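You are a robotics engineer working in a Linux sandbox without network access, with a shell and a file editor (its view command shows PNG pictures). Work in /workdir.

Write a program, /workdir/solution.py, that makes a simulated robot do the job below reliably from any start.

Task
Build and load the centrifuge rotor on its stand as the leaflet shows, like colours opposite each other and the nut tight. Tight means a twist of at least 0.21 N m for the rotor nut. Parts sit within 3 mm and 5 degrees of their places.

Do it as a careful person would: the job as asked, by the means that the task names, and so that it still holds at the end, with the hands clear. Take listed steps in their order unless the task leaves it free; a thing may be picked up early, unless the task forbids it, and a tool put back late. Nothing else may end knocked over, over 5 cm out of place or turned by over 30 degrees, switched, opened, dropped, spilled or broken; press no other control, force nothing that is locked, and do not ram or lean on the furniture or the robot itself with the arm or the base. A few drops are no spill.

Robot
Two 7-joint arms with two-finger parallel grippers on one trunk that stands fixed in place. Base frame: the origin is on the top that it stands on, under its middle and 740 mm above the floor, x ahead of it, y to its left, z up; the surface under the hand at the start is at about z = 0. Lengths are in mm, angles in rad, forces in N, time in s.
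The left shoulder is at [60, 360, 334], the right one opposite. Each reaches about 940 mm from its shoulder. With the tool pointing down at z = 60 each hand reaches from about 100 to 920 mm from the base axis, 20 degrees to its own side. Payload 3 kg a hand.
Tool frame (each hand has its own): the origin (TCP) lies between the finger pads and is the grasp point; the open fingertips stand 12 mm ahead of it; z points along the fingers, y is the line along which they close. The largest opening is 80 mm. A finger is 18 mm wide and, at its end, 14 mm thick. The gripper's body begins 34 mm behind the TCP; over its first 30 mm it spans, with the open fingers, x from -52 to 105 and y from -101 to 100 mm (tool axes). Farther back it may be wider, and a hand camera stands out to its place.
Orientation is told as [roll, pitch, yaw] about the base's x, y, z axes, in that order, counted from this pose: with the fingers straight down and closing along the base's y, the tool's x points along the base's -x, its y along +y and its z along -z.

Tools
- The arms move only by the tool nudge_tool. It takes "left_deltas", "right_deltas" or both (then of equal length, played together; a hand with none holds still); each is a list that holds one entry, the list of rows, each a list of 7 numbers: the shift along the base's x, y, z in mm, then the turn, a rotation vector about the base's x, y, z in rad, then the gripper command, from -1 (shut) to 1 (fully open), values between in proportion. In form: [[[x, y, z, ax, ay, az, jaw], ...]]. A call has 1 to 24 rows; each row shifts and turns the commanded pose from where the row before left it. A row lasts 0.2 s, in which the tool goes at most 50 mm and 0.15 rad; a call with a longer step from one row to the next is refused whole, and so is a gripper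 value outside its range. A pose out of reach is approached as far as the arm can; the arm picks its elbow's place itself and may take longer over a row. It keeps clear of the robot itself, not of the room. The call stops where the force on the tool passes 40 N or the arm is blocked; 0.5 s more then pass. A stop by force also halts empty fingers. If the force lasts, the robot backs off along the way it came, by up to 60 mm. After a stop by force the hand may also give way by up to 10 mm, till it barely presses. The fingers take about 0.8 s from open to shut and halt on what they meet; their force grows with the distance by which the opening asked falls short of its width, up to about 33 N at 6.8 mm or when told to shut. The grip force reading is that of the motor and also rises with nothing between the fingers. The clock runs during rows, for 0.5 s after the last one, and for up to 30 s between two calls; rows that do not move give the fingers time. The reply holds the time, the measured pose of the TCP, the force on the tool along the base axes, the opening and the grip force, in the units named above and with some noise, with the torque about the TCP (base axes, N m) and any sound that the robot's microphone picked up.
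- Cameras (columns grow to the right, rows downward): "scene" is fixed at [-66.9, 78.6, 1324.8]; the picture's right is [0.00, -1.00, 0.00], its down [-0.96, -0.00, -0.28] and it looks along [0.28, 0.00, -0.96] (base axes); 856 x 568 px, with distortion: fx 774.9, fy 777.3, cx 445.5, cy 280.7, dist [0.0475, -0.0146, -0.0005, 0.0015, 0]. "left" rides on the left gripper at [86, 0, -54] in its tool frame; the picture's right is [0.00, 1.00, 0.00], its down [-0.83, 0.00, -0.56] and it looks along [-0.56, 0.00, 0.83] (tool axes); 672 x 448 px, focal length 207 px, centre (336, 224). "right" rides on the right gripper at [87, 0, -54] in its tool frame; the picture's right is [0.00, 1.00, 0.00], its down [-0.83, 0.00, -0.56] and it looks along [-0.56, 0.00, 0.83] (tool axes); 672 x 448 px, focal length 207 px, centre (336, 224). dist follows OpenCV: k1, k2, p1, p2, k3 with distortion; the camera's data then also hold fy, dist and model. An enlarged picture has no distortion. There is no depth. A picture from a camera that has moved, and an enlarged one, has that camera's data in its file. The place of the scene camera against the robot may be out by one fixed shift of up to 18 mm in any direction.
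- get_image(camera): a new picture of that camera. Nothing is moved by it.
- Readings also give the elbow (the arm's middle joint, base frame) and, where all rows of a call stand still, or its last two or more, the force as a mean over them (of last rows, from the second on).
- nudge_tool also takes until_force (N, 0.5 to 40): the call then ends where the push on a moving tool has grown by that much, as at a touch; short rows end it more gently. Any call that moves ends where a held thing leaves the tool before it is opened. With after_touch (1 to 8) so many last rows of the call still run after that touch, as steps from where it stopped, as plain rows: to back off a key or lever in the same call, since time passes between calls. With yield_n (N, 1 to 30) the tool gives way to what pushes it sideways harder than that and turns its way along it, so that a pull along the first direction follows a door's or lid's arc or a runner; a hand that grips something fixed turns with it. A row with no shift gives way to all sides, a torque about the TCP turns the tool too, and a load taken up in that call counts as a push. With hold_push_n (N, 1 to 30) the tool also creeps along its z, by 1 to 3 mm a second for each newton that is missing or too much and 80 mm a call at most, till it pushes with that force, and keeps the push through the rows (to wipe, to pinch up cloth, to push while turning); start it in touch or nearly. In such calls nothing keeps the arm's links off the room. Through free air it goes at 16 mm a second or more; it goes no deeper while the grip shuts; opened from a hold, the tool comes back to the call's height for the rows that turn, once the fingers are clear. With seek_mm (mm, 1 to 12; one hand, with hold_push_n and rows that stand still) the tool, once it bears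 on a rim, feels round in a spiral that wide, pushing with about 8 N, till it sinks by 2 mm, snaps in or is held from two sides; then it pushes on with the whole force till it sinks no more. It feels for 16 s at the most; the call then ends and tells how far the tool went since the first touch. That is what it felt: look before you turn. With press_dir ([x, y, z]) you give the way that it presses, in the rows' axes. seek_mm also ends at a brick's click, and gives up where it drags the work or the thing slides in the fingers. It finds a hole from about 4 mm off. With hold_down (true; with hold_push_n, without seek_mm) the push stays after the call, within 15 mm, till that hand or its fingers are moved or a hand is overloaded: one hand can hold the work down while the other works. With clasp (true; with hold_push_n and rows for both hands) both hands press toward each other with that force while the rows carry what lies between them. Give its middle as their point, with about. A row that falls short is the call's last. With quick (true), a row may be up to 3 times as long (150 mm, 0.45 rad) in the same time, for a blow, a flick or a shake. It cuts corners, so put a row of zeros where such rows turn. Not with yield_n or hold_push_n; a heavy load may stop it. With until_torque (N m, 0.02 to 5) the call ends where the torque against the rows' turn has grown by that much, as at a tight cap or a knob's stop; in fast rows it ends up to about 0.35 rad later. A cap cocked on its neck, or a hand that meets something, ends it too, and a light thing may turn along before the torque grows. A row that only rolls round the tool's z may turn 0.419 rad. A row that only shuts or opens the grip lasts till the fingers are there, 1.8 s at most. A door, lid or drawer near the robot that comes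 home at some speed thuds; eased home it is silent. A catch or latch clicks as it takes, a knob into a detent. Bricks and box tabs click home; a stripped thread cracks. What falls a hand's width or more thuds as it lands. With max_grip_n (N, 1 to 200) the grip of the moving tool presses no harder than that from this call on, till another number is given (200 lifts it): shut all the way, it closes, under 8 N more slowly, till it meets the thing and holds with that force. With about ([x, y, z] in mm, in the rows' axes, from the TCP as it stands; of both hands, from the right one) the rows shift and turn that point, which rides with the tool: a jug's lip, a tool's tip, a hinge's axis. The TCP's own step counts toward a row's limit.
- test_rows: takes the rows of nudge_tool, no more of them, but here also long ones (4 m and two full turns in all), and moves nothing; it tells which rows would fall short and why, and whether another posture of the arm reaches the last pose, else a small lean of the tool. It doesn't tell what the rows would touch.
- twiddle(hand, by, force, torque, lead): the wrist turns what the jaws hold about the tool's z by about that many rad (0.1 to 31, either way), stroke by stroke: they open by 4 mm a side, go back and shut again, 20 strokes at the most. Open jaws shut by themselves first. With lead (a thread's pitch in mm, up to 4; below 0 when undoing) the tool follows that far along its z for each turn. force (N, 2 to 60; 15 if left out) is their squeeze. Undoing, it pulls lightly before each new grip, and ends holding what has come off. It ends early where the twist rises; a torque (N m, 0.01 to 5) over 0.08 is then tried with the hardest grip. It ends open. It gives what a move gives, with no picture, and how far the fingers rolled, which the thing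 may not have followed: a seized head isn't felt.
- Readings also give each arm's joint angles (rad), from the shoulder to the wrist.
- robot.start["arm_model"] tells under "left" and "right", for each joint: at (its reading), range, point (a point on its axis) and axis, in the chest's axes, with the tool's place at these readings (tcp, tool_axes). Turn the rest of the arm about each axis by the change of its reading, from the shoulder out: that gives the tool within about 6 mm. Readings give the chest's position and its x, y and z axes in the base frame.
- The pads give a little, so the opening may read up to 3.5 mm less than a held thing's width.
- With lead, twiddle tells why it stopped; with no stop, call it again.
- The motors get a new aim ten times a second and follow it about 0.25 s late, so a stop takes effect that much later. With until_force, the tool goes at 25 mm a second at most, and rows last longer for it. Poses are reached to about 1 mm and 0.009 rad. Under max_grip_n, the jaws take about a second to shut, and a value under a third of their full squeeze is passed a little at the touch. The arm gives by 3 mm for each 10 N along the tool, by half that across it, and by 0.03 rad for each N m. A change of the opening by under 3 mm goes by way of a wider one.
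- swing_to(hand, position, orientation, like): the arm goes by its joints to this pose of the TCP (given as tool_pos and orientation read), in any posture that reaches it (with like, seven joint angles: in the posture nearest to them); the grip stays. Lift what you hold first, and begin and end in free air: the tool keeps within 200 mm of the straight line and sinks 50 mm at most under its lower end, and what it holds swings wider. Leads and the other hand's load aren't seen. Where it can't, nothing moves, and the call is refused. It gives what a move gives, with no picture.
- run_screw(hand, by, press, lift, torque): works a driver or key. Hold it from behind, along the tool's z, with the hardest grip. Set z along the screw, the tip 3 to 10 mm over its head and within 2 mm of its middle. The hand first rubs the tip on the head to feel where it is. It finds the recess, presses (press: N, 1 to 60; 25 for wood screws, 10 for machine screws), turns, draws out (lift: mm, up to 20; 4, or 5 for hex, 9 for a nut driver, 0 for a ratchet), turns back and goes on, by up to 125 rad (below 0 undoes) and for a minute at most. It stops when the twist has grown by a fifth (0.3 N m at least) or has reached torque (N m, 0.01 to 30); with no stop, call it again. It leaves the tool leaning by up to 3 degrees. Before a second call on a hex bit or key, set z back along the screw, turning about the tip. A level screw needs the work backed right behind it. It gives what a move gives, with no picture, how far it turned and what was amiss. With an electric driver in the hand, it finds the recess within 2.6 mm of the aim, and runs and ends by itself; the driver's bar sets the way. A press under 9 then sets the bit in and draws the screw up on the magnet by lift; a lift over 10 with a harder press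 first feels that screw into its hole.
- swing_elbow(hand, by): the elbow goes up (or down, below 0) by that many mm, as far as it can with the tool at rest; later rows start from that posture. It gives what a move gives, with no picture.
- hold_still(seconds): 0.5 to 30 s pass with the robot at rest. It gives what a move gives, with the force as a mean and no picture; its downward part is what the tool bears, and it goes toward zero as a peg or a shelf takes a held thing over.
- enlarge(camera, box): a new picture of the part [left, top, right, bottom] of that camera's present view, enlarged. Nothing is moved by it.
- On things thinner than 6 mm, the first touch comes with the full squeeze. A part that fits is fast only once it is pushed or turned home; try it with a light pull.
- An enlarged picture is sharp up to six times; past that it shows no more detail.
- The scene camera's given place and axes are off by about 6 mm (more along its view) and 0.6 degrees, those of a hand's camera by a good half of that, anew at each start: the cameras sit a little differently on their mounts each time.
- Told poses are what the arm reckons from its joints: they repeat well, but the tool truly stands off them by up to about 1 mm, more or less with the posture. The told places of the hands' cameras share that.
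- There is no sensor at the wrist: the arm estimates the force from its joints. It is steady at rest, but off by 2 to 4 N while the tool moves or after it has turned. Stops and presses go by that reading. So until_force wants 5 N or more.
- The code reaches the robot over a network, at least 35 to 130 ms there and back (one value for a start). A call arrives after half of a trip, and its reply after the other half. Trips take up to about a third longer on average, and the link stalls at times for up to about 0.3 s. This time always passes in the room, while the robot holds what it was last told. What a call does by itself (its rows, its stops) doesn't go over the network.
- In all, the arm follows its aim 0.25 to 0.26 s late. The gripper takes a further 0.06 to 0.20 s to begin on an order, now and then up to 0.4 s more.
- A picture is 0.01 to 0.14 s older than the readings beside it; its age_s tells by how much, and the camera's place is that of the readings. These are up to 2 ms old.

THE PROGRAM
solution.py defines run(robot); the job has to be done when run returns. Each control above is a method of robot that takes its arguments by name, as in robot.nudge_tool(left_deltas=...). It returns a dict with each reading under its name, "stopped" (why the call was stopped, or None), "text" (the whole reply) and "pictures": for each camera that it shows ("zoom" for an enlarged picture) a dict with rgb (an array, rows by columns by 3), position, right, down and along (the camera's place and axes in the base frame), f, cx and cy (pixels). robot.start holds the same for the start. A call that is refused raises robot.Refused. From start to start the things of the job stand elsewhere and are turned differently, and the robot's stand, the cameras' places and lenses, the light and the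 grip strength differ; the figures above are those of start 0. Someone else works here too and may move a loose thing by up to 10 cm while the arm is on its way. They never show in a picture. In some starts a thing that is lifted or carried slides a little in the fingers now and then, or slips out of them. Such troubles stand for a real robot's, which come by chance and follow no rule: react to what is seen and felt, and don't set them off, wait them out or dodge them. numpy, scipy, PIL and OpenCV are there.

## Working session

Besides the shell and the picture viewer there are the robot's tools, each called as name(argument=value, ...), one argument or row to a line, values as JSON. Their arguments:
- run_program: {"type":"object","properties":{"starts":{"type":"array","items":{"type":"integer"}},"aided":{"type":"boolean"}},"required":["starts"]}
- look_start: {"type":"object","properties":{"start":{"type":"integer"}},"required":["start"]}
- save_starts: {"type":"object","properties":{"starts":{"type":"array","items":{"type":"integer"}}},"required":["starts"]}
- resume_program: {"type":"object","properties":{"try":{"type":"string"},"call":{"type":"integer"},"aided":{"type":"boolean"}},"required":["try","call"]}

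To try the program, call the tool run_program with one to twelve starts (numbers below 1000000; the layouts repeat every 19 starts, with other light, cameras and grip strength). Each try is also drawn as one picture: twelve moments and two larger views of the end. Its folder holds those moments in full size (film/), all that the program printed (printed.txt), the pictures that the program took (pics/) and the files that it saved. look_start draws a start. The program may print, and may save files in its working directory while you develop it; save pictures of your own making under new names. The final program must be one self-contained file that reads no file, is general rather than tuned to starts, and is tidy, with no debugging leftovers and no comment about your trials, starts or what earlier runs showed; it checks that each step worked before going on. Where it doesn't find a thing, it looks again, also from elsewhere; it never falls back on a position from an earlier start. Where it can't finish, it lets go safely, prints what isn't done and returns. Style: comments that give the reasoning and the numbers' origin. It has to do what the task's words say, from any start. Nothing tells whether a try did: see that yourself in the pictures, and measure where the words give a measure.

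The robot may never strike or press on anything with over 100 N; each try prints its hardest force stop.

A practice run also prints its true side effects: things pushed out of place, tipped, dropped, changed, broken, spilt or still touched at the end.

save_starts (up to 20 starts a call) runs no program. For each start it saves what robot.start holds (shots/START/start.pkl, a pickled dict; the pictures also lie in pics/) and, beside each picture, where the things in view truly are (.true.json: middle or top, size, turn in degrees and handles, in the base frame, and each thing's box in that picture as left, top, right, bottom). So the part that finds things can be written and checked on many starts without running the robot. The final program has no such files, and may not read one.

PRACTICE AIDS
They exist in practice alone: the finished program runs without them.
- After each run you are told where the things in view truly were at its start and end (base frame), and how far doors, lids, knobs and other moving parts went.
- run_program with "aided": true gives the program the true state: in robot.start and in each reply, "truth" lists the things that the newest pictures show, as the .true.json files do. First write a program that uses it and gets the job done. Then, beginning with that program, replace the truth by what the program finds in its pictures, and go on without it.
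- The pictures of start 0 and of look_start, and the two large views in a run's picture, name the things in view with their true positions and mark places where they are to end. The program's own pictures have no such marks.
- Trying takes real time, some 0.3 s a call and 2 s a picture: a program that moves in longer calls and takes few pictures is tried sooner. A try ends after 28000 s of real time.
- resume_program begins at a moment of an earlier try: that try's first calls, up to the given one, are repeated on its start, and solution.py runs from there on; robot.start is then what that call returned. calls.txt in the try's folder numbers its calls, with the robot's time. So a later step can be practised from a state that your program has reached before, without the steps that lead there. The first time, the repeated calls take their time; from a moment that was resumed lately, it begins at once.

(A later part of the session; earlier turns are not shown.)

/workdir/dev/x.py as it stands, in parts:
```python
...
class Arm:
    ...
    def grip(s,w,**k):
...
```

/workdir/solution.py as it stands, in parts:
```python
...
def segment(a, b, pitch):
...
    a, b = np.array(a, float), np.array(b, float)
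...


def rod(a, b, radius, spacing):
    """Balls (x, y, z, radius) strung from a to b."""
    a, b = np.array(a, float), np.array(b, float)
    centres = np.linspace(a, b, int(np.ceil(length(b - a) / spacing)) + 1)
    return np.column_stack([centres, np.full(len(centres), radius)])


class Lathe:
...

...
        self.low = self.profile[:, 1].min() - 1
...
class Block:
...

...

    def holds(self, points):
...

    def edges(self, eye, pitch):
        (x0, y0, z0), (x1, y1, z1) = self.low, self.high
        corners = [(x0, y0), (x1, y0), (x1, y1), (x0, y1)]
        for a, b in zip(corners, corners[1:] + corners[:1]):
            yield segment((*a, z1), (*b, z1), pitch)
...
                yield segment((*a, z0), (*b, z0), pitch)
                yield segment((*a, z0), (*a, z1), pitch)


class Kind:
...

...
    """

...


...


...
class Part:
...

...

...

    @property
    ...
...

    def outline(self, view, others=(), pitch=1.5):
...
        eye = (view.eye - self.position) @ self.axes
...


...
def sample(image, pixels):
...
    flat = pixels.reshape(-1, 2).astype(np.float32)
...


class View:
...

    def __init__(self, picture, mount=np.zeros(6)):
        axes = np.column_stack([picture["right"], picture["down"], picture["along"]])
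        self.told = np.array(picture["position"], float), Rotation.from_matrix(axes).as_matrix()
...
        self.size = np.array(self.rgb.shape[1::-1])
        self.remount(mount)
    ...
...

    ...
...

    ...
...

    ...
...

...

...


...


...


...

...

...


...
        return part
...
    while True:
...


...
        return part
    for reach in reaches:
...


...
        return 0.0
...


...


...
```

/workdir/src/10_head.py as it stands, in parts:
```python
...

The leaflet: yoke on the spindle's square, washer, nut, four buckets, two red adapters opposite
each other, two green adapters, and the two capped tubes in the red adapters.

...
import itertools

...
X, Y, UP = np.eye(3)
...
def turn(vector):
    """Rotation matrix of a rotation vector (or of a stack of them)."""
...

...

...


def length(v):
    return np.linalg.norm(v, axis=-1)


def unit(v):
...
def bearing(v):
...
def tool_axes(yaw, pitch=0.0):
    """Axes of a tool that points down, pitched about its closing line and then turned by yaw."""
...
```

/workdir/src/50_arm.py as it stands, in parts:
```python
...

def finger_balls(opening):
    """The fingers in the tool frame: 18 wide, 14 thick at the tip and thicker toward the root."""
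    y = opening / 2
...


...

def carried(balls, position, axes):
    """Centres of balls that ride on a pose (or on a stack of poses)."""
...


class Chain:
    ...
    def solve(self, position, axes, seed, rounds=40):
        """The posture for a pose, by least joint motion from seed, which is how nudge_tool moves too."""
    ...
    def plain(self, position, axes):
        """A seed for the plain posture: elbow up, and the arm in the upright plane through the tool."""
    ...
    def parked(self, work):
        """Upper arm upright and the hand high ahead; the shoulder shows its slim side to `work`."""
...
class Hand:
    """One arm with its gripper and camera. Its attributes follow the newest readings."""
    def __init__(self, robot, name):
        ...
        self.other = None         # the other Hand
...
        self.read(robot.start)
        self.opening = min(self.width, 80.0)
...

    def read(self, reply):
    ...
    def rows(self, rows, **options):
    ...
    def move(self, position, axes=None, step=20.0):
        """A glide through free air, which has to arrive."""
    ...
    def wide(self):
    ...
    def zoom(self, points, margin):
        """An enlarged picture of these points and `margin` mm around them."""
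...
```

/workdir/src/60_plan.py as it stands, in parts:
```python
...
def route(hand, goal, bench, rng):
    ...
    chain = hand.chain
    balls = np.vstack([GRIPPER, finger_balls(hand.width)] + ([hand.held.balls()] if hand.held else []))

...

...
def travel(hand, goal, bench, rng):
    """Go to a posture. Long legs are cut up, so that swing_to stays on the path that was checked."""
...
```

```bash
cd /workdir/src; ls; sed -i 's/np\.matvec(/apply(/g' 50_arm.py
python3 - <<'EOF'
s=open('10_head.py').read()
s=s.replace('''def length(v):''','''def apply(matrix, vector):
    return (matrix @ vector[..., None])[..., 0]


def length(v):''')
open('10_head.py','w').write(s)
EOF
cat > 20_shapes.py <<'EOF'
# ------------------------------------------------------------------------------------------------
# Shapes: what the parts look like from a given eye, and how much room they take
# ------------------------------------------------------------------------------------------------

def segment(a, b, pitch):
    """Points and tangents along a straight edge."""
    a, b = np.array(a, float), np.array(b, float)
    count = max(2, int(length(b - a) / pitch))
    return a + np.outer((np.arange(count) + 0.5) / count, b - a), np.tile(unit(b - a), (count, 1))


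def rod(a, b, radius, spacing):
    """Balls (x, y, z, radius) strung from a to b."""
    a, b = np.array(a, float), np.array(b, float)
    centres = np.linspace(a, b, int(np.ceil(length(b - a) / spacing)) + 1)
    return np.column_stack([centres, np.full(len(centres), radius)])


class Lathe:
    """A turned solid. profile runs (radius, z) up the outside; `drawn` numbers the corners that show as circles."""
    hollow = False

    def __init__(self, profile, drawn, at=(0, 0)):
        self.profile, self.drawn, self.at = np.array(profile, float), drawn, np.array([*at, 0.0])
        # The section as a bitmap of 1/8 mm cells, shaved by 1/4 mm so that no face hides its own edge.
        self.low = self.profile[:, 1].min() - 1
        cells = np.round((self.profile - [0, self.low]) * 8).astype(np.int32)
        section = cv2.fillPoly(np.zeros(cells.max(0)[::-1] + 8, np.uint8), [cells], 1)
        self.section = cv2.erode(section, np.ones((5, 5), np.uint8)) > 0

    def holds(self, points):
        p = points - self.at
        column = np.minimum((np.hypot(p[..., 0], p[..., 1]) * 8).astype(int), self.section.shape[1] - 1)
        row = np.clip(((p[..., 2] - self.low) * 8).astype(int), 0, self.section.shape[0] - 1)
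        return self.section[row, column]

    def edges(self, eye, pitch):
        for radius, z in self.profile[list(self.drawn)]:
            angle = np.linspace(0, 2 * np.pi, max(16, int(2 * np.pi * radius / pitch)), endpoint=False)
            out = np.column_stack([np.cos(angle), np.sin(angle), 0 * angle])
            yield self.at + radius * out + z * UP, np.cross(UP, out)
        # A rising stretch of the profile shows the two lines where the sight grazes it.
        eye = eye - self.at
        for (r0, z0), (r1, z1) in zip(self.profile, self.profile[1:]):
            if z1 - z0 > 4:
                cosine = (r0 + (r1 - r0) * (eye[2] - z0) / (z1 - z0)) / length(eye[:2])
                for angle in bearing(eye) + np.arccos(cosine) * np.array([1, -1]) if abs(cosine) < 1 else ():
                    out = np.array([np.cos(angle), np.sin(angle), 0])
                    yield segment(self.at + r0 * out + z0 * UP, self.at + r1 * out + z1 * UP, pitch)


class Block:
    """A box, or with `hollow` a square hole. Its top edges are drawn, with `sides` the upright ones too."""

    def __init__(self, low, high, hollow=False, sides=False):
        self.low, self.high, self.hollow, self.sides = np.array(low, float), np.array(high, float), hollow, sides

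    def holds(self, points):
        shave = -0.25 if self.hollow else 0.25
        return np.all((points > self.low + shave) & (points < self.high - shave), -1)

    def edges(self, eye, pitch):
        (x0, y0, z0), (x1, y1, z1) = self.low, self.high
        corners = [(x0, y0), (x1, y0), (x1, y1), (x0, y1)]
        for a, b in zip(corners, corners[1:] + corners[:1]):
            yield segment((*a, z1), (*b, z1), pitch)
            if self.sides:
                yield segment((*a, z0), (*b, z0), pitch)
                yield segment((*a, z0), (*a, z1), pitch)


class Kind:
    """A kind of part, drawn upright with its foot at the origin.

    radius is that of the round at its top, where it is gripped; bore that of the hole there.
    hold is the height of the TCP in that grip. hull lists cylinders (x, y, radius, z0, z1) that cover it.
    """

    def __init__(self, name, colour, solids, height, radius, bore, hold, hull=None):
        self.name, self.colour, self.solids = name, colour, solids
        self.height, self.radius, self.bore, self.hold = height, radius, bore, hold
        self.hull = hull or [(0, 0, radius, 0, height)]


def cup(name, colour, height, radius, shank, foot, bore):
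    """Buckets and adapters: a shank with a chamfered foot under a flange 12 mm high."""
    profile = [(0, 0), (shank - foot, 0), (shank, foot), (shank, height - 12), (radius, height - 12),
               (radius, height), (bore + 1.5, height), (bore, height - 1.5), (bore, 2), (0, 2)]
    return Kind(name, colour, [Lathe(profile, (2, 4, 5, 7))], height, radius, bore, height + 2,
                [(0, 0, shank, 0, height), (0, 0, radius, height - 12, height)])


# All sizes are measured in enlarged pictures of the kit from several sides. Each hold leaves the
# fingertips just above the face that the part comes to rest on.
RINGS = 63 * np.array([X, Y, -X, -Y])
STAND = Kind("stand", "teal",
             [Block((-70, -70, 0), (70, 70, 11.7)), Block((-7, -7, 100), (7, 7, 119), sides=True),
              Lathe([(0, 11), (22, 11), (22, 23), (14, 30), (14, 100), (0, 100)], (2, 4)),
              Lathe([(0, 119), (4, 119), (4, 144.5), (3, 146), (0, 146)], (3,))], 146, 4, 0, None,
             [(0, 0, 22, 0, 30), (0, 0, 14, 0, 100), (0, 0, 10, 0, 122), (0, 0, 4, 0, 146)])
YOKE = Kind("yoke", "steel",
            [Block((-41, -11, 0), (41, 11, 10)), Block((-11, -41, 0), (11, 41, 10)),
             Lathe([(0, 0), (18.8, 0), (18.8, 28), (0, 28)], (2,))]
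            + [Lathe([(18.5, 0), (25, 0), (25, 10), (20, 10), (18.5, 8.5)], (2, 4), ring[:2]) for ring in RINGS]
            + [Block((-7.15, -7.15, 0), (7.15, 7.15, 28), hollow=True)], 28, 19, 7, 25,
            [(0, 0, 19, 0, 28)] + [(*(share * ring[:2]), r, 0, 10) for ring in RINGS for share, r in ((0.5, 14), (1, 25))])
WASHER = Kind("washer", "gold", [Lathe([(4.5, 0), (17, 0), (17, 8), (4.5, 8)], (1, 2, 3))], 8, 17, 4.5, 13.5)
NUT = Kind("nut", "black", [Lathe([(4.2, 0), (11, 0), (11, 4.6), (14.7, 4.6), (14.7, 16), (4.2, 16)], (3, 4, 5))],
           16, 15, 4.2, 15)
BUCKET = cup("bucket", "black", 85, 22.5, 18, 3, 14.5)
RED = cup("red adapter", "red", 46, 17.5, 14, 1, 9.1)
GREEN = cup("green adapter", "green", 46, 17.5, 14, 1, 6.1)
TUBE = Kind("tube", "purple",
            [Lathe([(0, 0), (2.5, 0), (8.5, 22), (8.5, 108), (11, 108), (11, 119.5), (0, 119.5)], (4, 5))],
            120, 11, 0, 116, [(0, 0, 8.5, 0, 120), (0, 0, 11, 108, 120)])


class Part:
    """A thing of some kind at a pose; position is the middle of its foot."""

    def __init__(self, kind, position, axes=np.eye(3)):
        self.kind, self.position, self.axes = kind, np.array(position, float), np.array(axes, float)

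    def at(self, points):
        return self.position + np.asarray(points, float) @ self.axes.T

    @property
    def top(self):
        return self.at(self.kind.height * UP)

    @property
    def yaw(self):
        return bearing(self.axes[:, 0])

    def moved(self, twist, pivot):
        rotation = turn(twist[3:])
        return Part(self.kind, pivot + rotation @ (self.position - pivot) + twist[:3], rotation @ self.axes)

    def holds(self, points):
        p = (points - self.position) @ self.axes
        inside = np.zeros(p.shape[:-1], bool)
        for solid in self.kind.solids:
            inside = inside & ~solid.holds(p) if solid.hollow else inside | solid.holds(p)
        return inside

    def balls(self):
        """Balls that cover the part, near enough for a check of the way."""
        strings = [rod(self.at((x, y, min(z0 + r / 2, z1))), self.at((x, y, max(z1 - r / 2, z0))), r, r)
                   if z1 - z0 > r else
                   np.vstack([rod(self.at((x + dx, y + dy, (z0 + z1) / 2)), self.at((x - dx, y - dy, (z0 + z1) / 2)),
                                  (z1 - z0) / 2 + 1, r) for dx, dy in (r - 4) * np.array([(1, 0), (0, 1), (.7, .7), (.7, -.7)])])
                   for x, y, r, z0, z1 in self.kind.hull]
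        return np.vstack(strings)

    def outline(self, view, others=(), pitch=1.5):
        """Points and tangents, in the part's own axes, of the edges that show in a view."""
        eye = (view.eye - self.position) @ self.axes
        edges = [edge for solid in self.kind.solids for edge in solid.edges(eye, pitch)]
        points, tangents = (np.vstack(column) for column in zip(*edges))
        world = self.at(points)
        steps = np.concatenate([np.arange(0.4, 6, 0.8), np.arange(6, 180, 2.5)])
        sight = world[:, None] + unit(view.eye - world)[:, None] * steps[:, None]
        shown = view.shows(view.project(world)) & ~np.any([p.holds(sight).any(1) for p in (self, *others)], 0)
        return points[shown], tangents[shown]


EOF
python3 - <<'EOF'
s=open('50_arm.py').read()
a=s.index('def rod('); b=s.index('def finger_balls')
open('50_arm.py','w').write(s[:a]+s[b:])
s=open('60_plan.py').read()
s=s.replace("([hand.part.balls(*hand.grip)] if hand.part else [])","([hand.held.balls()] if hand.held else [])")
open('60_plan.py','w').write(s)
s=open('50_arm.py').read()
s=s.replace('''        self.part = None          # the Part in the fingers
        self.grip = None          # that part's position and axes in the tool frame
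''','''        self.held = None          # the Part in the fingers, posed in the tool frame
''')
open('50_arm.py','w').write(s)
EOF
cat > 30_vision.py <<'EOF'
# ------------------------------------------------------------------------------------------------
# Vision: fitting a part's outline to a picture
# ------------------------------------------------------------------------------------------------

def sample(image, pixels):
    """The image's values at (column, row) places, channels last."""
    flat = pixels.reshape(-1, 2).astype(np.float32)
    padded = np.concatenate([flat, np.zeros((-len(flat) % 1024 or 1024, 2), np.float32)]).reshape(-1, 1024, 2)
    values = cv2.remap(image, padded, None, cv2.INTER_LINEAR, borderMode=cv2.BORDER_REPLICATE)
    values = values.reshape(len(padded) * 1024, -1)
    return values[:len(flat)].reshape(*pixels.shape[:-1], values.shape[1])


class View:
    """A picture with its camera, set right by the camera's error on its mount (shift, turn)."""

    def __init__(self, picture, mount=np.zeros(6)):
        axes = np.column_stack([picture["right"], picture["down"], picture["along"]])
        self.told = np.array(picture["position"], float), Rotation.from_matrix(axes).as_matrix()
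        self.rgb, self.f = picture["rgb"], picture["f"]
        self.centre = np.array([picture["cx"], picture["cy"]]) - 0.5  # told from the pixel's corner
        self.size = np.array(self.rgb.shape[1::-1])
        self.remount(mount)

    def remount(self, mount):
        position, axes = self.told
        self.eye, self.axes = position + axes @ mount[:3], axes @ turn(mount[3:])

    def project(self, points):
        seen = (points - self.eye) @ self.axes
        return self.centre + self.f * seen[..., :2] / np.maximum(seen[..., 2:], 1e-3)

    def scale(self, points):
        """Pixels to the mm at these points."""
        return self.f / np.maximum((points - self.eye) @ self.axes[:, 2], 1e-3)

    def shows(self, pixels):
        return np.all((pixels >= 2) & (pixels <= self.size - 3), -1)

    def across(self, points, tangents):
        """Pixels of edge points, and the edges' normals there."""
        pixels = self.project(points)
        return pixels, unit(self.project(points + 0.1 * tangents) - pixels)[..., ::-1] * [-1, 1]

    @functools.cached_property
    def tone(self):
        """Log brightness, so that an edge counts alike in light and shade; the 25 tames noise in black."""
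        return cv2.GaussianBlur(np.log(self.rgb.astype(np.float32) + 25), (0, 0), 1.0)

    @functools.cached_property
    def ridges(self):
        """Thin edges as (cos, sin) of twice their normal's angle, weighed by how they stand out of the grain."""
        dx, dy = cv2.Sobel(self.tone, cv2.CV_32F, 1, 0) / 8, cv2.Sobel(self.tone, cv2.CV_32F, 0, 1) / 8
        xx, xy, yy = (dx * dx).sum(-1), (dx * dy).sum(-1), (dy * dy).sum(-1)
        double, strength = np.arctan2(2 * xy, xx - yy), np.sqrt(xx + yy)
        normal = np.stack([np.cos(double / 2), np.sin(double / 2)], -1)
        grid = np.indices(strength.shape)[::-1].transpose(1, 2, 0)
        crest = ((strength >= sample(strength, grid + normal)[..., 0])
                 & (strength > sample(strength, grid - normal)[..., 0]))
        grain = max(np.median(strength), 0.002)
        weight = crest * np.clip((strength - 2 * grain) / (strength + grain), 0, 1)
        return np.stack([weight * np.cos(double), weight * np.sin(double)], -1).astype(np.float32)

    def agreement(self, points, tangents, blur):
        """For each edge point: about 1 on an edge that runs its way, 0 on none, below 0 on one across."""
        field = cv2.GaussianBlur(self.ridges, (0, 0), blur) * np.float32(2.5 * blur)  # a line peaks at 1
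        pixels, normal = self.across(points, tangents)
        found, (nx, ny) = sample(field, pixels), np.moveaxis(normal, -1, 0)
        return np.clip(found[..., 0] * (nx * nx - ny * ny) + found[..., 1] * 2 * nx * ny, -1, 1) * self.shows(pixels)

    def snap(self, pixels, normal, reach):
        """The nearest strong edge within about `reach` px along each normal, and its strength."""
        offsets = np.arange(-int(2 * reach) - 3, int(2 * reach) + 4) * 0.5
        line = pixels[:, None] + normal[:, None] * offsets[:, None]
        aside = normal[:, None, ::-1] * [-1.5, 1.5]
        tone = sum(sample(self.tone, line + k * aside) for k in (-1, 0, 1)) / 3
        slope = length(tone[:, 2:] - tone[:, :-2])
        before, here, after, offsets = slope[:, :-2], slope[:, 1:-1], slope[:, 2:], offsets[2:-2]
        merit = np.where((here > before) & (here >= after), np.sqrt(here) * np.exp(-0.7 * (offsets / reach) ** 2), 0)
        best = np.arange(len(pixels)), merit.argmax(1)
        bend = np.minimum(before[best] - 2 * here[best] + after[best], -1e-9)
        found = merit[best] > 0
        shift = np.where(found, offsets[best[1]] + 0.25 * (before[best] - after[best]) / bend, 0)
        return pixels + normal * shift[:, None], np.where(found, here[best], 0)


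def shifts(*vectors):
    """Freedoms of a fit, each as the largest twist (shift, turn) to be expected: these shift."""
    return [np.concatenate([v, np.zeros(3)]) for v in vectors]


def turns(*vectors):
    """Freedoms of a fit that turn about its pivot."""
    return [np.concatenate([np.zeros(3), v]) for v in vectors]


class Marks:
    """Points of a part's outline paired with the edges next to them in one view."""

    def __init__(self, view, part, outline, reach):
        points, tangents = outline
        pixels, self.normal = view.across(part.at(points), tangents @ part.axes.T)
        self.edge, strength = view.snap(pixels, self.normal, reach)
        self.view, self.points, self.soft = view, points, reach / 3
        self.weight = np.clip(strength / 0.05, 0, 1) * view.shows(pixels)  # a slope of 5 % a pixel counts fully

    def misses(self, part, soft=None):
        """Pixels between outline and edges, flattened (Cauchy) so that wrong pairs hardly pull."""
        soft = soft or self.soft
        miss = ((self.view.project(part.at(self.points)) - self.edge) * self.normal).sum(-1)
        return self.weight * np.sign(miss) * soft * np.sqrt(np.log1p((miss / soft) ** 2))


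def search(part, view, freedoms, others, pivot):
    """The pose within the freedoms whose outline agrees best, by ever finer rounds of random tries."""
    rng, freedoms = np.random.default_rng(0), np.array(freedoms)
    points, tangents = part.outline(view, others)
    every = len(points) // 250 + 1
    arms, tangents = part.at(points[::every]) - pivot, tangents[::every] @ part.axes.T
    if len(arms) < 10:
        return part
    # How many pixels each freedom spans tells how fine the first round can be.
    spans = np.array([length(view.project(pivot + arms + f[:3] + np.cross(f[3:], arms))
                             - view.project(pivot + arms)).mean() for f in freedoms]) + 1e-3
    blur = max(1.5, 1.2 * (np.prod(2 * np.maximum(spans, 3)) / 3000) ** (1 / len(spans)))
    tries = rng.uniform(-1, 1, (3000, len(spans)))
    tries[0] = 0
    while True:
        twists = tries @ freedoms
        rotation = np.swapaxes(turn(twists[:, 3:]), 1, 2)
        score = view.agreement(pivot + twists[:, None, :3] + arms @ rotation, tangents @ rotation, blur).mean(1)
        leaders = tries[np.argsort(-score)[:25]]
        if blur <= 1.5:
            return part.moved(leaders[0] @ freedoms, pivot)
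        tries = np.repeat(leaders, 24, 0) + rng.normal(0, 1, (600, len(spans))) * np.minimum(0.7 * blur / spans, 0.3)
        tries, blur = np.clip(np.vstack([leaders, tries]), -1.1, 1.1), max(1.5, blur * 0.65)


def settle(part, view, freedoms, others, pivot, reaches=(4, 3, 2, 2)):
    """Pull the outline onto the nearest edges. A light spring holds what the picture leaves open."""
    outline, amounts, freedoms = part.outline(view, others), np.zeros(len(freedoms)), np.array(freedoms)
    if len(outline[0]) < 10:
        return part
    for reach in reaches:
        marks = Marks(view, part.moved(amounts @ freedoms, pivot), outline, reach)
        amounts = least_squares(lambda a: np.concatenate([marks.misses(part.moved(a @ freedoms, pivot)), 2 * a]),
                                amounts, max_nfev=8).x
    return part.moved(amounts @ freedoms, pivot)


def likeness(part, view, others=()):
    """How well the picture bears out the part at this pose: 1 if every edge is there, about 0 by chance."""
    points, tangents = part.outline(view, others)
    if len(points) < 10:
        return 0.0
    return float(view.agreement(part.at(points), tangents @ part.axes.T, 1.5).mean())


def fit(part, view, freedoms, others=(), pivot=None, fine=()):
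    """The part as the view shows it, and their likeness. Freedoms in `fine` are too small to need a search."""
    pivot = part.top if pivot is None else pivot
    found = search(part, view, freedoms, others, pivot)
    pivot = found.at((pivot - part.position) @ part.axes)
    found = settle(found, view, [*freedoms, *fine], others, pivot)
    return found, likeness(found, view, others)


EOF
sed -i 's/^import itertools/import functools\nimport itertools/' 10_head.py
cat > 40_bench.py <<'EOF'
# ------------------------------------------------------------------------------------------------
# The bench: what stands where
# ------------------------------------------------------------------------------------------------

def outside(excess):
    """Signed distance from a box or cylinder, given how far a point is past each of its bounds."""
    return length(np.maximum(excess, 0)) + np.minimum(excess.max(-1), 0)


class Bench:
    """All that an arm must keep clear of, besides the other arm."""

    def __init__(self, start):
        self.stand, self.loose, self.fitted = None, [], []
        # The camera pole on the trunk with its foot and clamp, measured in hand camera pictures,
        # and the scene camera. Cylinders are (middle, axis, radius, half length).
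        self.posts = [(np.array([0, 0, 42.0]), UP, 53, 42), (np.array([-18, 0, 700.0]), UP, 20, 620),
                      (np.array(start["pictures"]["scene"]["position"]), UP, 90, 90)]
        self.clamp = (np.array([-26, 0, 96.0]), np.eye(3), np.array([95, 28, 12]))  # (middle, axes, half sizes)
        # Till the survey is done: the kit is under 160 mm high, the leaflet behind it under 270,
        # and a wall may stand 200 mm from the left shoulder.
        self.boxes = [(np.array([350, 0, 0.0]), np.eye(3), np.array([200, 900, 160])),
                      (np.array([700, 0, 0.0]), np.eye(3), np.array([120, 900, 270]))]
        self.walls = np.array([900.0, start["arm_model"]["left"]["point"][0][1] + 200])
        self.clutter = None

    def gap(self, centres, radii, without=(), table=True):
        """Least distance between the balls along the last axis of `centres` and the things here."""
        posts, boxes = list(self.posts), [self.clamp, *self.boxes]
        for part in [*self.loose, *self.fitted] + ([self.stand] if self.stand else []):
            if part not in without:
                posts += [(part.at((x, y, (z0 + z1) / 2)), part.axes[:, 2], r, (z1 - z0) / 2)
                          for x, y, r, z0, z1 in part.kind.hull]
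        if self.stand:
            boxes.append((self.stand.position, self.stand.axes, np.array([70, 70, 12])))
        distance = (self.walls - centres[..., :2]).min(-1)
        if table:
            distance = np.minimum(distance, centres[..., 2])
        low, high = centres.reshape(-1, 3).min(0), centres.reshape(-1, 3).max(0)
        for middle, axis, radius, half in posts:
            if length(middle - np.clip(middle, low, high)) < radius + half + radii.max() + 50:
                offset = centres - middle
                along = offset @ axis
                aside = np.sqrt(np.maximum((offset ** 2).sum(-1) - along ** 2, 0))
                distance = np.minimum(distance, outside(np.stack([aside - radius, np.abs(along) - half], -1)))
        for middle, axes, half in boxes:
            distance = np.minimum(distance, outside(np.abs((centres - middle) @ axes) - half))
        if self.clutter is not None:
            distance = np.minimum(distance, self.clutter.distance(centres))
        return (distance - radii).min(-1)


EOF
cat > 70_job.py <<'EOF'
CELL=4.0
def ground():
    return np.stack(np.meshgrid(np.arange(-80,800,CELL),np.arange(-620,780,CELL),indexing='ij'),-1)
def find_stand(views):
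    G=ground(); P=np.dstack([G,np.full(G.shape[:2],12.)]); vote=0; n=0
    for v in views:
        u=v.project(P); ok=v.shows(u)&(u[...,1]<280); t=sample(np.log(v.rgb.astype(np.float32)+10),u)
        a,b=t[...,0]-t[...,1],t[...,2]-t[...,1]; mid=ok&(G[...,0]>100)&(G[...,0]<500)&(abs(G[...,1])<400)
        a=a-np.median(a[mid]); b=b-np.median(b[mid])
        vote=vote+(ok&(a<-.15)&(b>-.35)&(b<.05)); n=n+ok
    s=cv2.blur((vote/np.maximum(n,1)).astype(np.float32),(35,35)); i=np.unravel_index(s.argmax(),s.shape); print('teal',s.max(),G[i])
    return Part(STAND,[*G[i],0])

class Job:
    def __init__(self, robot):
        self.robot, self.rng, self.bench = robot, np.random.default_rng(0), Bench(robot.start)
        self.hands = left, right = Hand(robot, "left"), Hand(robot, "right")
        left.other, right.other = right, left
    def reach(self, hand, position, axes):
        q, found = hand.chain.solve(position, axes, hand.chain.plain(position, axes))
        travel(hand, q, self.bench, self.rng)
    def park(self, hand, work=np.array([400.0, 0, 0])):
        travel(hand, hand.chain.parked(work), self.bench, self.rng)
    def calibrate(self, hand, stand):
        marks, unknown = [], np.zeros(9); side=hand.chain.side
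        for offset, yaw in (((0,0,250), -2.9), ((0,0,178), -2.9), ((0,0,178), -1.7), ((0,0,178), -0.5), ((0,0,178), 0.7), ((30,70*side,220), 0)):
            here=stand.moved(np.r_[unknown[6:8],0,0,0,unknown[8]],stand.position)
            self.reach(hand, here.position + offset, tool_axes(side * yaw)); hand.rows(np.zeros((1,6)))
            view = hand.zoom(here.at([(70,70,0),(70,-70,0),(-70,70,0),(-70,-70,0),(0,0,146)]), 12); DATA['cal_'+hand.name].append(view)
            if not marks:
                here,l=fit(here,view,shifts(20*X,20*Y)+turns(np.pi/4*UP),pivot=here.position); stand=here
            seen,l = fit(here, view, shifts(6*X,6*Y,6*UP), fine=turns(.03*X,.03*Y,.03*UP))
            marks.append(Marks(view, seen, seen.outline(view), 2))
            def misses(u):
                p=stand.moved(np.r_[u[6:8],0,0,0,u[8]],stand.position); o=[u[:3]/4,u[3:6]/.005]
                for m in marks: m.view.remount(u[:6]); o.append(m.misses(p,3))
                return np.concatenate(o)
            r=least_squares(misses,unknown,x_scale=[1,1,1,.005,.005,.005,1,1,.01]); unknown=r.x; hand.mount=unknown[:6]; misses(unknown)
            here=stand.moved(np.r_[unknown[6:8],0,0,0,unknown[8]],stand.position)
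            print(hand.name,'like %.2f'%l,unknown[:3].round(2),unknown[3:6].round(4),here.position.round(2),round(here.yaw,4),np.median(abs(r.fun)).round(2))
        return here
DATA={'cal_left':[],'cal_right':[],'wide':[],'truth':{}}
def run(robot):
    import pickle,time
    t0=time.process_time()
    get=robot.get_image
    def gi(**k):
        r=get(**k)
        for t in r.get('truth',[]): DATA['truth'][(t['name'],tuple(t['centre']))]=t
        return r
    robot.get_image=gi
    job=Job(robot); stand=None
    for h in job.hands: h.move(h.position+UP*max(330-h.position[2],5),step=40)
    for h in job.hands:
        job.park(h.other); s=h.chain.side; views=[]
        def shot(p,yaw):
            job.reach(h,np.array(p,float),tool_axes(s*yaw)); v=h.wide(); views.append(v); DATA['wide'].append((h.name,v,h.q,h.other.q))
        shot((450,330*s,300),0); shot((450,330*s,300),-3.1); shot((340,60*s,300),-3.1)
        if stand is None: stand=find_stand(views); job.bench.boxes[0][2][2]=130
        stand=job.calibrate(h,stand); DATA['stand_'+h.name]=(stand.position,stand.axes); DATA['mount_'+h.name]=h.mount
        shot((420,30*s,300),0)
    pk=lambda v:dict(position=v.told[0],right=v.told[1][:,0],down=v.told[1][:,1],along=v.told[1][:,2],f=v.f,cx=v.centre[0]+.5,cy=v.centre[1]+.5,rgb=v.rgb)
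    for k in('cal_left','cal_right'): DATA[k]=[pk(v) for v in DATA[k]]
    DATA['wide']=[(n,pk(v),q,o) for n,v,q,o in DATA['wide']]; DATA['start']=robot.start
    pickle.dump(DATA,open('survey.pkl','wb')); print('cpu',time.process_time()-t0)
EOF
cd ..; cat src/*.py > solution.py; python3 -c "import solution"
```

```text
10_head.py
50_arm.py
60_plan.py
```

run_program(
  starts=[20],
  aided=true,
)

```text
start 20: the program ran to its end; ended at 73 s after 61 calls; force stops 0; side effects: none; picture: runs/012_start20/film.png
truly, at the start (base frame, mm): rotor yoke middle [314.0, 179.0, 14.0], turned -90.0 degrees; clamp washer middle [90.0, 62.0, 4.0], turned 144.0 degrees; rotor bucket middle [403.0, -147.0, 43.0], turned -173.0 degrees; tube adapter middle [9.0, -133.0, 23.0], turned 106.0 degrees; rotor bucket middle [164.0, -4.0, 43.0], turned 176.0 degrees; tube adapter middle [96.0, -159.0, 23.0], turned 128.0 degrees; rotor bucket middle [324.0, -205.0, 43.0], turned -143.0 degrees; tube adapter middle [261.0, -273.0, 23.0], turned -15.0 degrees; rotor bucket middle [194.0, -181.0, 43.0], turned -155.0 degrees; tube adapter middle [304.0, -344.0, 23.0], turned -126.0 degrees; purple-capped tube middle [383.0, 298.0, 64.0], turned -103.0 degrees; purple-capped tube middle [394.0, 345.0, 64.0], turned -103.0 degrees; rotor nut middle [106.0, 199.0, 8.0], turned -96.0 degrees; leaflet middle [578.0, -24.0, 133.0], turned -92.0 degrees; carton of wipes middle [595.0, -390.0, 38.0], turned -90.0 degrees; carton of seals middle [480.0, -395.0, 20.0], turned -90.0 degrees
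truly, at the end (base frame, mm): rotor yoke middle [314.0, 179.0, 14.0], turned -90.0 degrees; clamp washer middle [90.0, 62.0, 4.0], turned 144.0 degrees; rotor bucket middle [403.0, -147.0, 43.0], turned -173.0 degrees; tube adapter middle [9.0, -133.0, 23.0], turned 106.0 degrees; rotor bucket middle [164.0, -4.0, 43.0], turned 176.0 degrees; tube adapter middle [96.0, -159.0, 23.0], turned 128.0 degrees; rotor bucket middle [324.0, -205.0, 43.0], turned -143.0 degrees; tube adapter middle [261.0, -273.0, 23.0], turned -15.0 degrees; rotor bucket middle [194.0, -181.0, 43.0], turned -155.0 degrees; tube adapter middle [304.0, -344.0, 23.0], turned -126.0 degrees; purple-capped tube middle [383.0, 298.0, 64.0], turned -103.0 degrees; purple-capped tube middle [394.0, 345.0, 64.0], turned -103.0 degrees; rotor nut middle [106.0, 199.0, 8.0], turned -96.0 degrees; leaflet middle [578.0, -24.0, 133.0], turned -92.0 degrees; rotor stand middle [315.0, -10.0, 73.0], turned -90.0 degrees; tube stand middle [388.0, 322.0, 33.0], turned -103.0 degrees
teal 0.40149662 [320.  -4.]
left like 0.79 [-0.   -0.12  0.17] [-0.001  -0.0035 -0.0024] [314.02  -6.94   0.  ] 0.0054 0.51
left like 0.75 [-0.27  0.21 -0.27] [ 0.0003 -0.0045 -0.0004] [314.2   -6.46   0.  ] 0.003 0.56
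left like 0.73 [3.11 0.89 0.07] [-0.     -0.0027 -0.0041] [314.22 -10.19   0.  ] 0.0071 0.55
left like 0.78 [3.16 1.12 0.04] [ 0.0009 -0.0023 -0.0054] [314.31 -10.26   0.  ] 0.0089 0.47
left like 0.73 [3.74 1.22 0.06] [ 0.0015 -0.0064  0.0009] [314.27 -10.21   0.  ] 0.0011 0.46
left like 0.79 [ 3.64  1.3  -0.01] [ 0.0018 -0.0058  0.0001] [314.28 -10.19   0.  ] 0.0025 0.45
right like 0.69 [-0.    0.65 -0.96] [0.0004 0.0012 0.0008] [313.34  -9.89   0.  ] 0.0021 0.46
right like 0.65 [-0.3  0.5 -1.1] [-0.      0.0008  0.001 ] [313.49  -9.51   0.  ] 0.0015 0.48
right like 0.66 [-0.66 -0.11 -1.39] [0.0002 0.0008 0.0004] [314.3   -9.31   0.  ] 0.0022 0.47
right like 0.61 [-0.62 -0.05 -1.58] [ 0.0009 -0.0006  0.0023] [314.55  -9.21   0.  ] -0.0001 0.42
right like 0.71 [-0.41 -0.11 -1.7 ] [ 0.0008 -0.0017  0.0034] [314.56  -9.27   0.  ] -0.0013 0.41
right like 0.63 [-0.7  -0.25 -1.89] [0.0001 0.0004 0.    ] [314.56  -9.29   0.  ] 0.0027 0.42
cpu 6.981995727
```

```bash
cd /workdir; ls; ls runs | tail -5; wc -l src/*; cat src/10_head.py src/20_shapes.py
```

```text
dev
mont.py
pics
runs
shots
solution.py
src
start0
v
008_start5
009_start10
010_start10
011_start0
012_start20
   69 src/10_head.py
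  166 src/20_shapes.py
  167 src/30_vision.py
   52 src/40_bench.py
  212 src/50_arm.py
  147 src/60_plan.py
   65 src/70_job.py
  878 total
"""Build and load the centrifuge rotor in the leaflet's order.

The leaflet: yoke on the spindle's square, washer, nut, four buckets, two red adapters opposite
each other, two green adapters, and the two capped tubes in the red adapters.

The hand cameras survey the bench and are calibrated on the rotor stand. Every part is then found
by fitting its drawn outline to enlarged pictures: before it is gripped, in the fingers above its
seat, and again once it is let go. Lengths are in mm, angles in rad, forces in N, all in the base
frame unless a comment says otherwise.
"""
import functools
import itertools

import cv2
import numpy as np
from scipy import ndimage
from scipy.optimize import least_squares
from scipy.spatial.transform import Rotation

X, Y, UP = np.eye(3)


class Setback(Exception):
    """A step went wrong in a way that a new look and another try may mend."""


def turn(vector):
    """Rotation matrix of a rotation vector (or of a stack of them)."""
    vector = np.asarray(vector, float)
    return Rotation.from_rotvec(vector.reshape(-1, 3)).as_matrix().reshape(*vector.shape, 3)


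def turn_between(old, new):
    """Rotation vector that takes the axes `old` to the axes `new`."""
    change = new @ np.swapaxes(old, -1, -2)
    return Rotation.from_matrix(change.reshape(-1, 3, 3)).as_rotvec().reshape(change.shape[:-1])


def apply(matrix, vector):
    return (matrix @ vector[..., None])[..., 0]


def length(v):
    return np.linalg.norm(v, axis=-1)


def unit(v):
    return v / np.maximum(length(v), 1e-9)[..., None]


def bearing(v):
    return np.arctan2(v[..., 1], v[..., 0])


def wrap(angle, period=2 * np.pi):
    return (angle + period / 2) % period - period / 2


def lean(axis):
    """Angle between a direction and straight up."""
    return np.arccos(np.clip(axis[..., 2], -1, 1))


def tool_axes(yaw, pitch=0.0):
    """Axes of a tool that points down, pitched about its closing line and then turned by yaw."""
    yaw, pitch = np.asarray(yaw, float)[..., None], np.asarray(pitch, float)[..., None]
    return turn(yaw * UP) @ turn(pitch * Y) @ np.diag([-1.0, 1.0, -1.0])


# ------------------------------------------------------------------------------------------------
# Shapes: what the parts look like from a given eye, and how much room they take
# ------------------------------------------------------------------------------------------------

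def segment(a, b, pitch):
    """Points and tangents along a straight edge."""
    a, b = np.array(a, float), np.array(b, float)
    count = max(2, int(length(b - a) / pitch))
    return a + np.outer((np.arange(count) + 0.5) / count, b - a), np.tile(unit(b - a), (count, 1))


def rod(a, b, radius, spacing):
    """Balls (x, y, z, radius) strung from a to b."""
    a, b = np.array(a, float), np.array(b, float)
    centres = np.linspace(a, b, int(np.ceil(length(b - a) / spacing)) + 1)
    return np.column_stack([centres, np.full(len(centres), radius)])


class Lathe:
    """A turned solid. profile runs (radius, z) up the outside; `drawn` numbers the corners that show as circles."""
    hollow = False

    def __init__(self, profile, drawn, at=(0, 0)):
        self.profile, self.drawn, self.at = np.array(profile, float), drawn, np.array([*at, 0.0])
        # The section as a bitmap of 1/8 mm cells, shaved by 1/4 mm so that no face hides its own edge.
        self.low = self.profile[:, 1].min() - 1
        cells = np.round((self.profile - [0, self.low]) * 8).astype(np.int32)
        section = cv2.fillPoly(np.zeros(cells.max(0)[::-1] + 8, np.uint8), [cells], 1)
        self.section = cv2.erode(section, np.ones((5, 5), np.uint8)) > 0

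    def holds(self, points):
        p = points - self.at
        column = np.minimum((np.hypot(p[..., 0], p[..., 1]) * 8).astype(int), self.section.shape[1] - 1)
        row = np.clip(((p[..., 2] - self.low) * 8).astype(int), 0, self.section.shape[0] - 1)
        return self.section[row, column]

    def edges(self, eye, pitch):
        for radius, z in self.profile[list(self.drawn)]:
            angle = np.linspace(0, 2 * np.pi, max(16, int(2 * np.pi * radius / pitch)), endpoint=False)
            out = np.column_stack([np.cos(angle), np.sin(angle), 0 * angle])
            yield self.at + radius * out + z * UP, np.cross(UP, out)
        # A rising stretch of the profile shows the two lines where the sight grazes it.
        eye = eye - self.at
        for (r0, z0), (r1, z1) in zip(self.profile, self.profile[1:]):
            if z1 - z0 > 4:
                cosine = (r0 + (r1 - r0) * (eye[2] - z0) / (z1 - z0)) / length(eye[:2])
                for angle in bearing(eye) + np.arccos(cosine) * np.array([1, -1]) if abs(cosine) < 1 else ():
                    out = np.array([np.cos(angle), np.sin(angle), 0])
                    yield segment(self.at + r0 * out + z0 * UP, self.at + r1 * out + z1 * UP, pitch)


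class Block:
    """A box, or with `hollow` a square hole. Its top edges are drawn, with `sides` the upright ones too."""

    def __init__(self, low, high, hollow=False, sides=False):
        self.low, self.high, self.hollow, self.sides = np.array(low, float), np.array(high, float), hollow, sides

    def holds(self, points):
        shave = -0.25 if self.hollow else 0.25
        return np.all((points > self.low + shave) & (points < self.high - shave), -1)

    def edges(self, eye, pitch):
        (x0, y0, z0), (x1, y1, z1) = self.low, self.high
        corners = [(x0, y0), (x1, y0), (x1, y1), (x0, y1)]
        for a, b in zip(corners, corners[1:] + corners[:1]):
            yield segment((*a, z1), (*b, z1), pitch)
            if self.sides:
                yield segment((*a, z0), (*b, z0), pitch)
                yield segment((*a, z0), (*a, z1), pitch)


class Kind:
    """A kind of part, drawn upright with its foot at the origin.

    radius is that of the round at its top, where it is gripped; bore that of the hole there.
    hold is the height of the TCP in that grip. hull lists cylinders (x, y, radius, z0, z1) that cover it.
    """

    def __init__(self, name, colour, solids, height, radius, bore, hold, hull=None):
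        self.name, self.colour, self.solids = name, colour, solids
        self.height, self.radius, self.bore, self.hold = height, radius, bore, hold
        self.hull = hull or [(0, 0, radius, 0, height)]


def cup(name, colour, height, radius, shank, foot, bore):
    """Buckets and adapters: a shank with a chamfered foot under a flange 12 mm high."""
    profile = [(0, 0), (shank - foot, 0), (shank, foot), (shank, height - 12), (radius, height - 12),
               (radius, height), (bore + 1.5, height), (bore, height - 1.5), (bore, 2), (0, 2)]
    return Kind(name, colour, [Lathe(profile, (2, 4, 5, 7))], height, radius, bore, height + 2,
                [(0, 0, shank, 0, height), (0, 0, radius, height - 12, height)])


# All sizes are measured in enlarged pictures of the kit from several sides. Each hold leaves the
# fingertips just above the face that the part comes to rest on.
RINGS = 63 * np.array([X, Y, -X, -Y])
STAND = Kind("stand", "teal",
             [Block((-70, -70, 0), (70, 70, 11.7)), Block((-7, -7, 100), (7, 7, 119), sides=True),
              Lathe([(0, 11), (22, 11), (22, 23), (14, 30), (14, 100), (0, 100)], (2, 4)),
              Lathe([(0, 119), (4, 119), (4, 144.5), (3, 146), (0, 146)], (3,))], 146, 4, 0, None,
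             [(0, 0, 22, 0, 30), (0, 0, 14, 0, 100), (0, 0, 10, 0, 122), (0, 0, 4, 0, 146)])
YOKE = Kind("yoke", "steel",
            [Block((-41, -11, 0), (41, 11, 10)), Block((-11, -41, 0), (11, 41, 10)),
             Lathe([(0, 0), (18.8, 0), (18.8, 28), (0, 28)], (2,))]
            + [Lathe([(18.5, 0), (25, 0), (25, 10), (20, 10), (18.5, 8.5)], (2, 4), ring[:2]) for ring in RINGS]
            + [Block((-7.15, -7.15, 0), (7.15, 7.15, 28), hollow=True)], 28, 19, 7, 25,
            [(0, 0, 19, 0, 28)] + [(*(share * ring[:2]), r, 0, 10) for ring in RINGS for share, r in ((0.5, 14), (1, 25))])
WASHER = Kind("washer", "gold", [Lathe([(4.5, 0), (17, 0), (17, 8), (4.5, 8)], (1, 2, 3))], 8, 17, 4.5, 13.5)
NUT = Kind("nut", "black", [Lathe([(4.2, 0), (11, 0), (11, 4.6), (14.7, 4.6), (14.7, 16), (4.2, 16)], (3, 4, 5))],
           16, 15, 4.2, 15)
BUCKET = cup("bucket", "black", 85, 22.5, 18, 3, 14.5)
RED = cup("red adapter", "red", 46, 17.5, 14, 1, 9.1)
GREEN = cup("green adapter", "green", 46, 17.5, 14, 1, 6.1)
TUBE = Kind("tube", "purple",
            [Lathe([(0, 0), (2.5, 0), (8.5, 22), (8.5, 108), (11, 108), (11, 119.5), (0, 119.5)], (4, 5))],
            120, 11, 0, 116, [(0, 0, 8.5, 0, 120), (0, 0, 11, 108, 120)])


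class Part:
    """A thing of some kind at a pose; position is the middle of its foot."""

    def __init__(self, kind, position, axes=np.eye(3)):
        self.kind, self.position, self.axes = kind, np.array(position, float), np.array(axes, float)

    def at(self, points):
        return self.position + np.asarray(points, float) @ self.axes.T

    @property
    def top(self):
        return self.at(self.kind.height * UP)

    @property
    def yaw(self):
        return bearing(self.axes[:, 0])

    def moved(self, twist, pivot):
        rotation = turn(twist[3:])
        return Part(self.kind, pivot + rotation @ (self.position - pivot) + twist[:3], rotation @ self.axes)

    def holds(self, points):
        p = (points - self.position) @ self.axes
        inside = np.zeros(p.shape[:-1], bool)
        for solid in self.kind.solids:
            inside = inside & ~solid.holds(p) if solid.hollow else inside | solid.holds(p)
        return inside

    def balls(self):
        """Balls that cover the part, near enough for a check of the way."""
        strings = [rod(self.at((x, y, min(z0 + r / 2, z1))), self.at((x, y, max(z1 - r / 2, z0))), r, r)
                   if z1 - z0 > r else
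                   np.vstack([rod(self.at((x + dx, y + dy, (z0 + z1) / 2)), self.at((x - dx, y - dy, (z0 + z1) / 2)),
                                  (z1 - z0) / 2 + 1, r) for dx, dy in (r - 4) * np.array([(1, 0), (0, 1), (.7, .7), (.7, -.7)])])
                   for x, y, r, z0, z1 in self.kind.hull]
        return np.vstack(strings)

    def outline(self, view, others=(), pitch=1.5):
        """Points and tangents, in the part's own axes, of the edges that show in a view."""
        eye = (view.eye - self.position) @ self.axes
        edges = [edge for solid in self.kind.solids for edge in solid.edges(eye, pitch)]
        points, tangents = (np.vstack(column) for column in zip(*edges))
        world = self.at(points)
        steps = np.concatenate([np.arange(0.4, 6, 0.8), np.arange(6, 180, 2.5)])
        sight = world[:, None] + unit(view.eye - world)[:, None] * steps[:, None]
        shown = view.shows(view.project(world)) & ~np.any([p.holds(sight).any(1) for p in (self, *others)], 0)
        return points[shown], tangents[shown]
```

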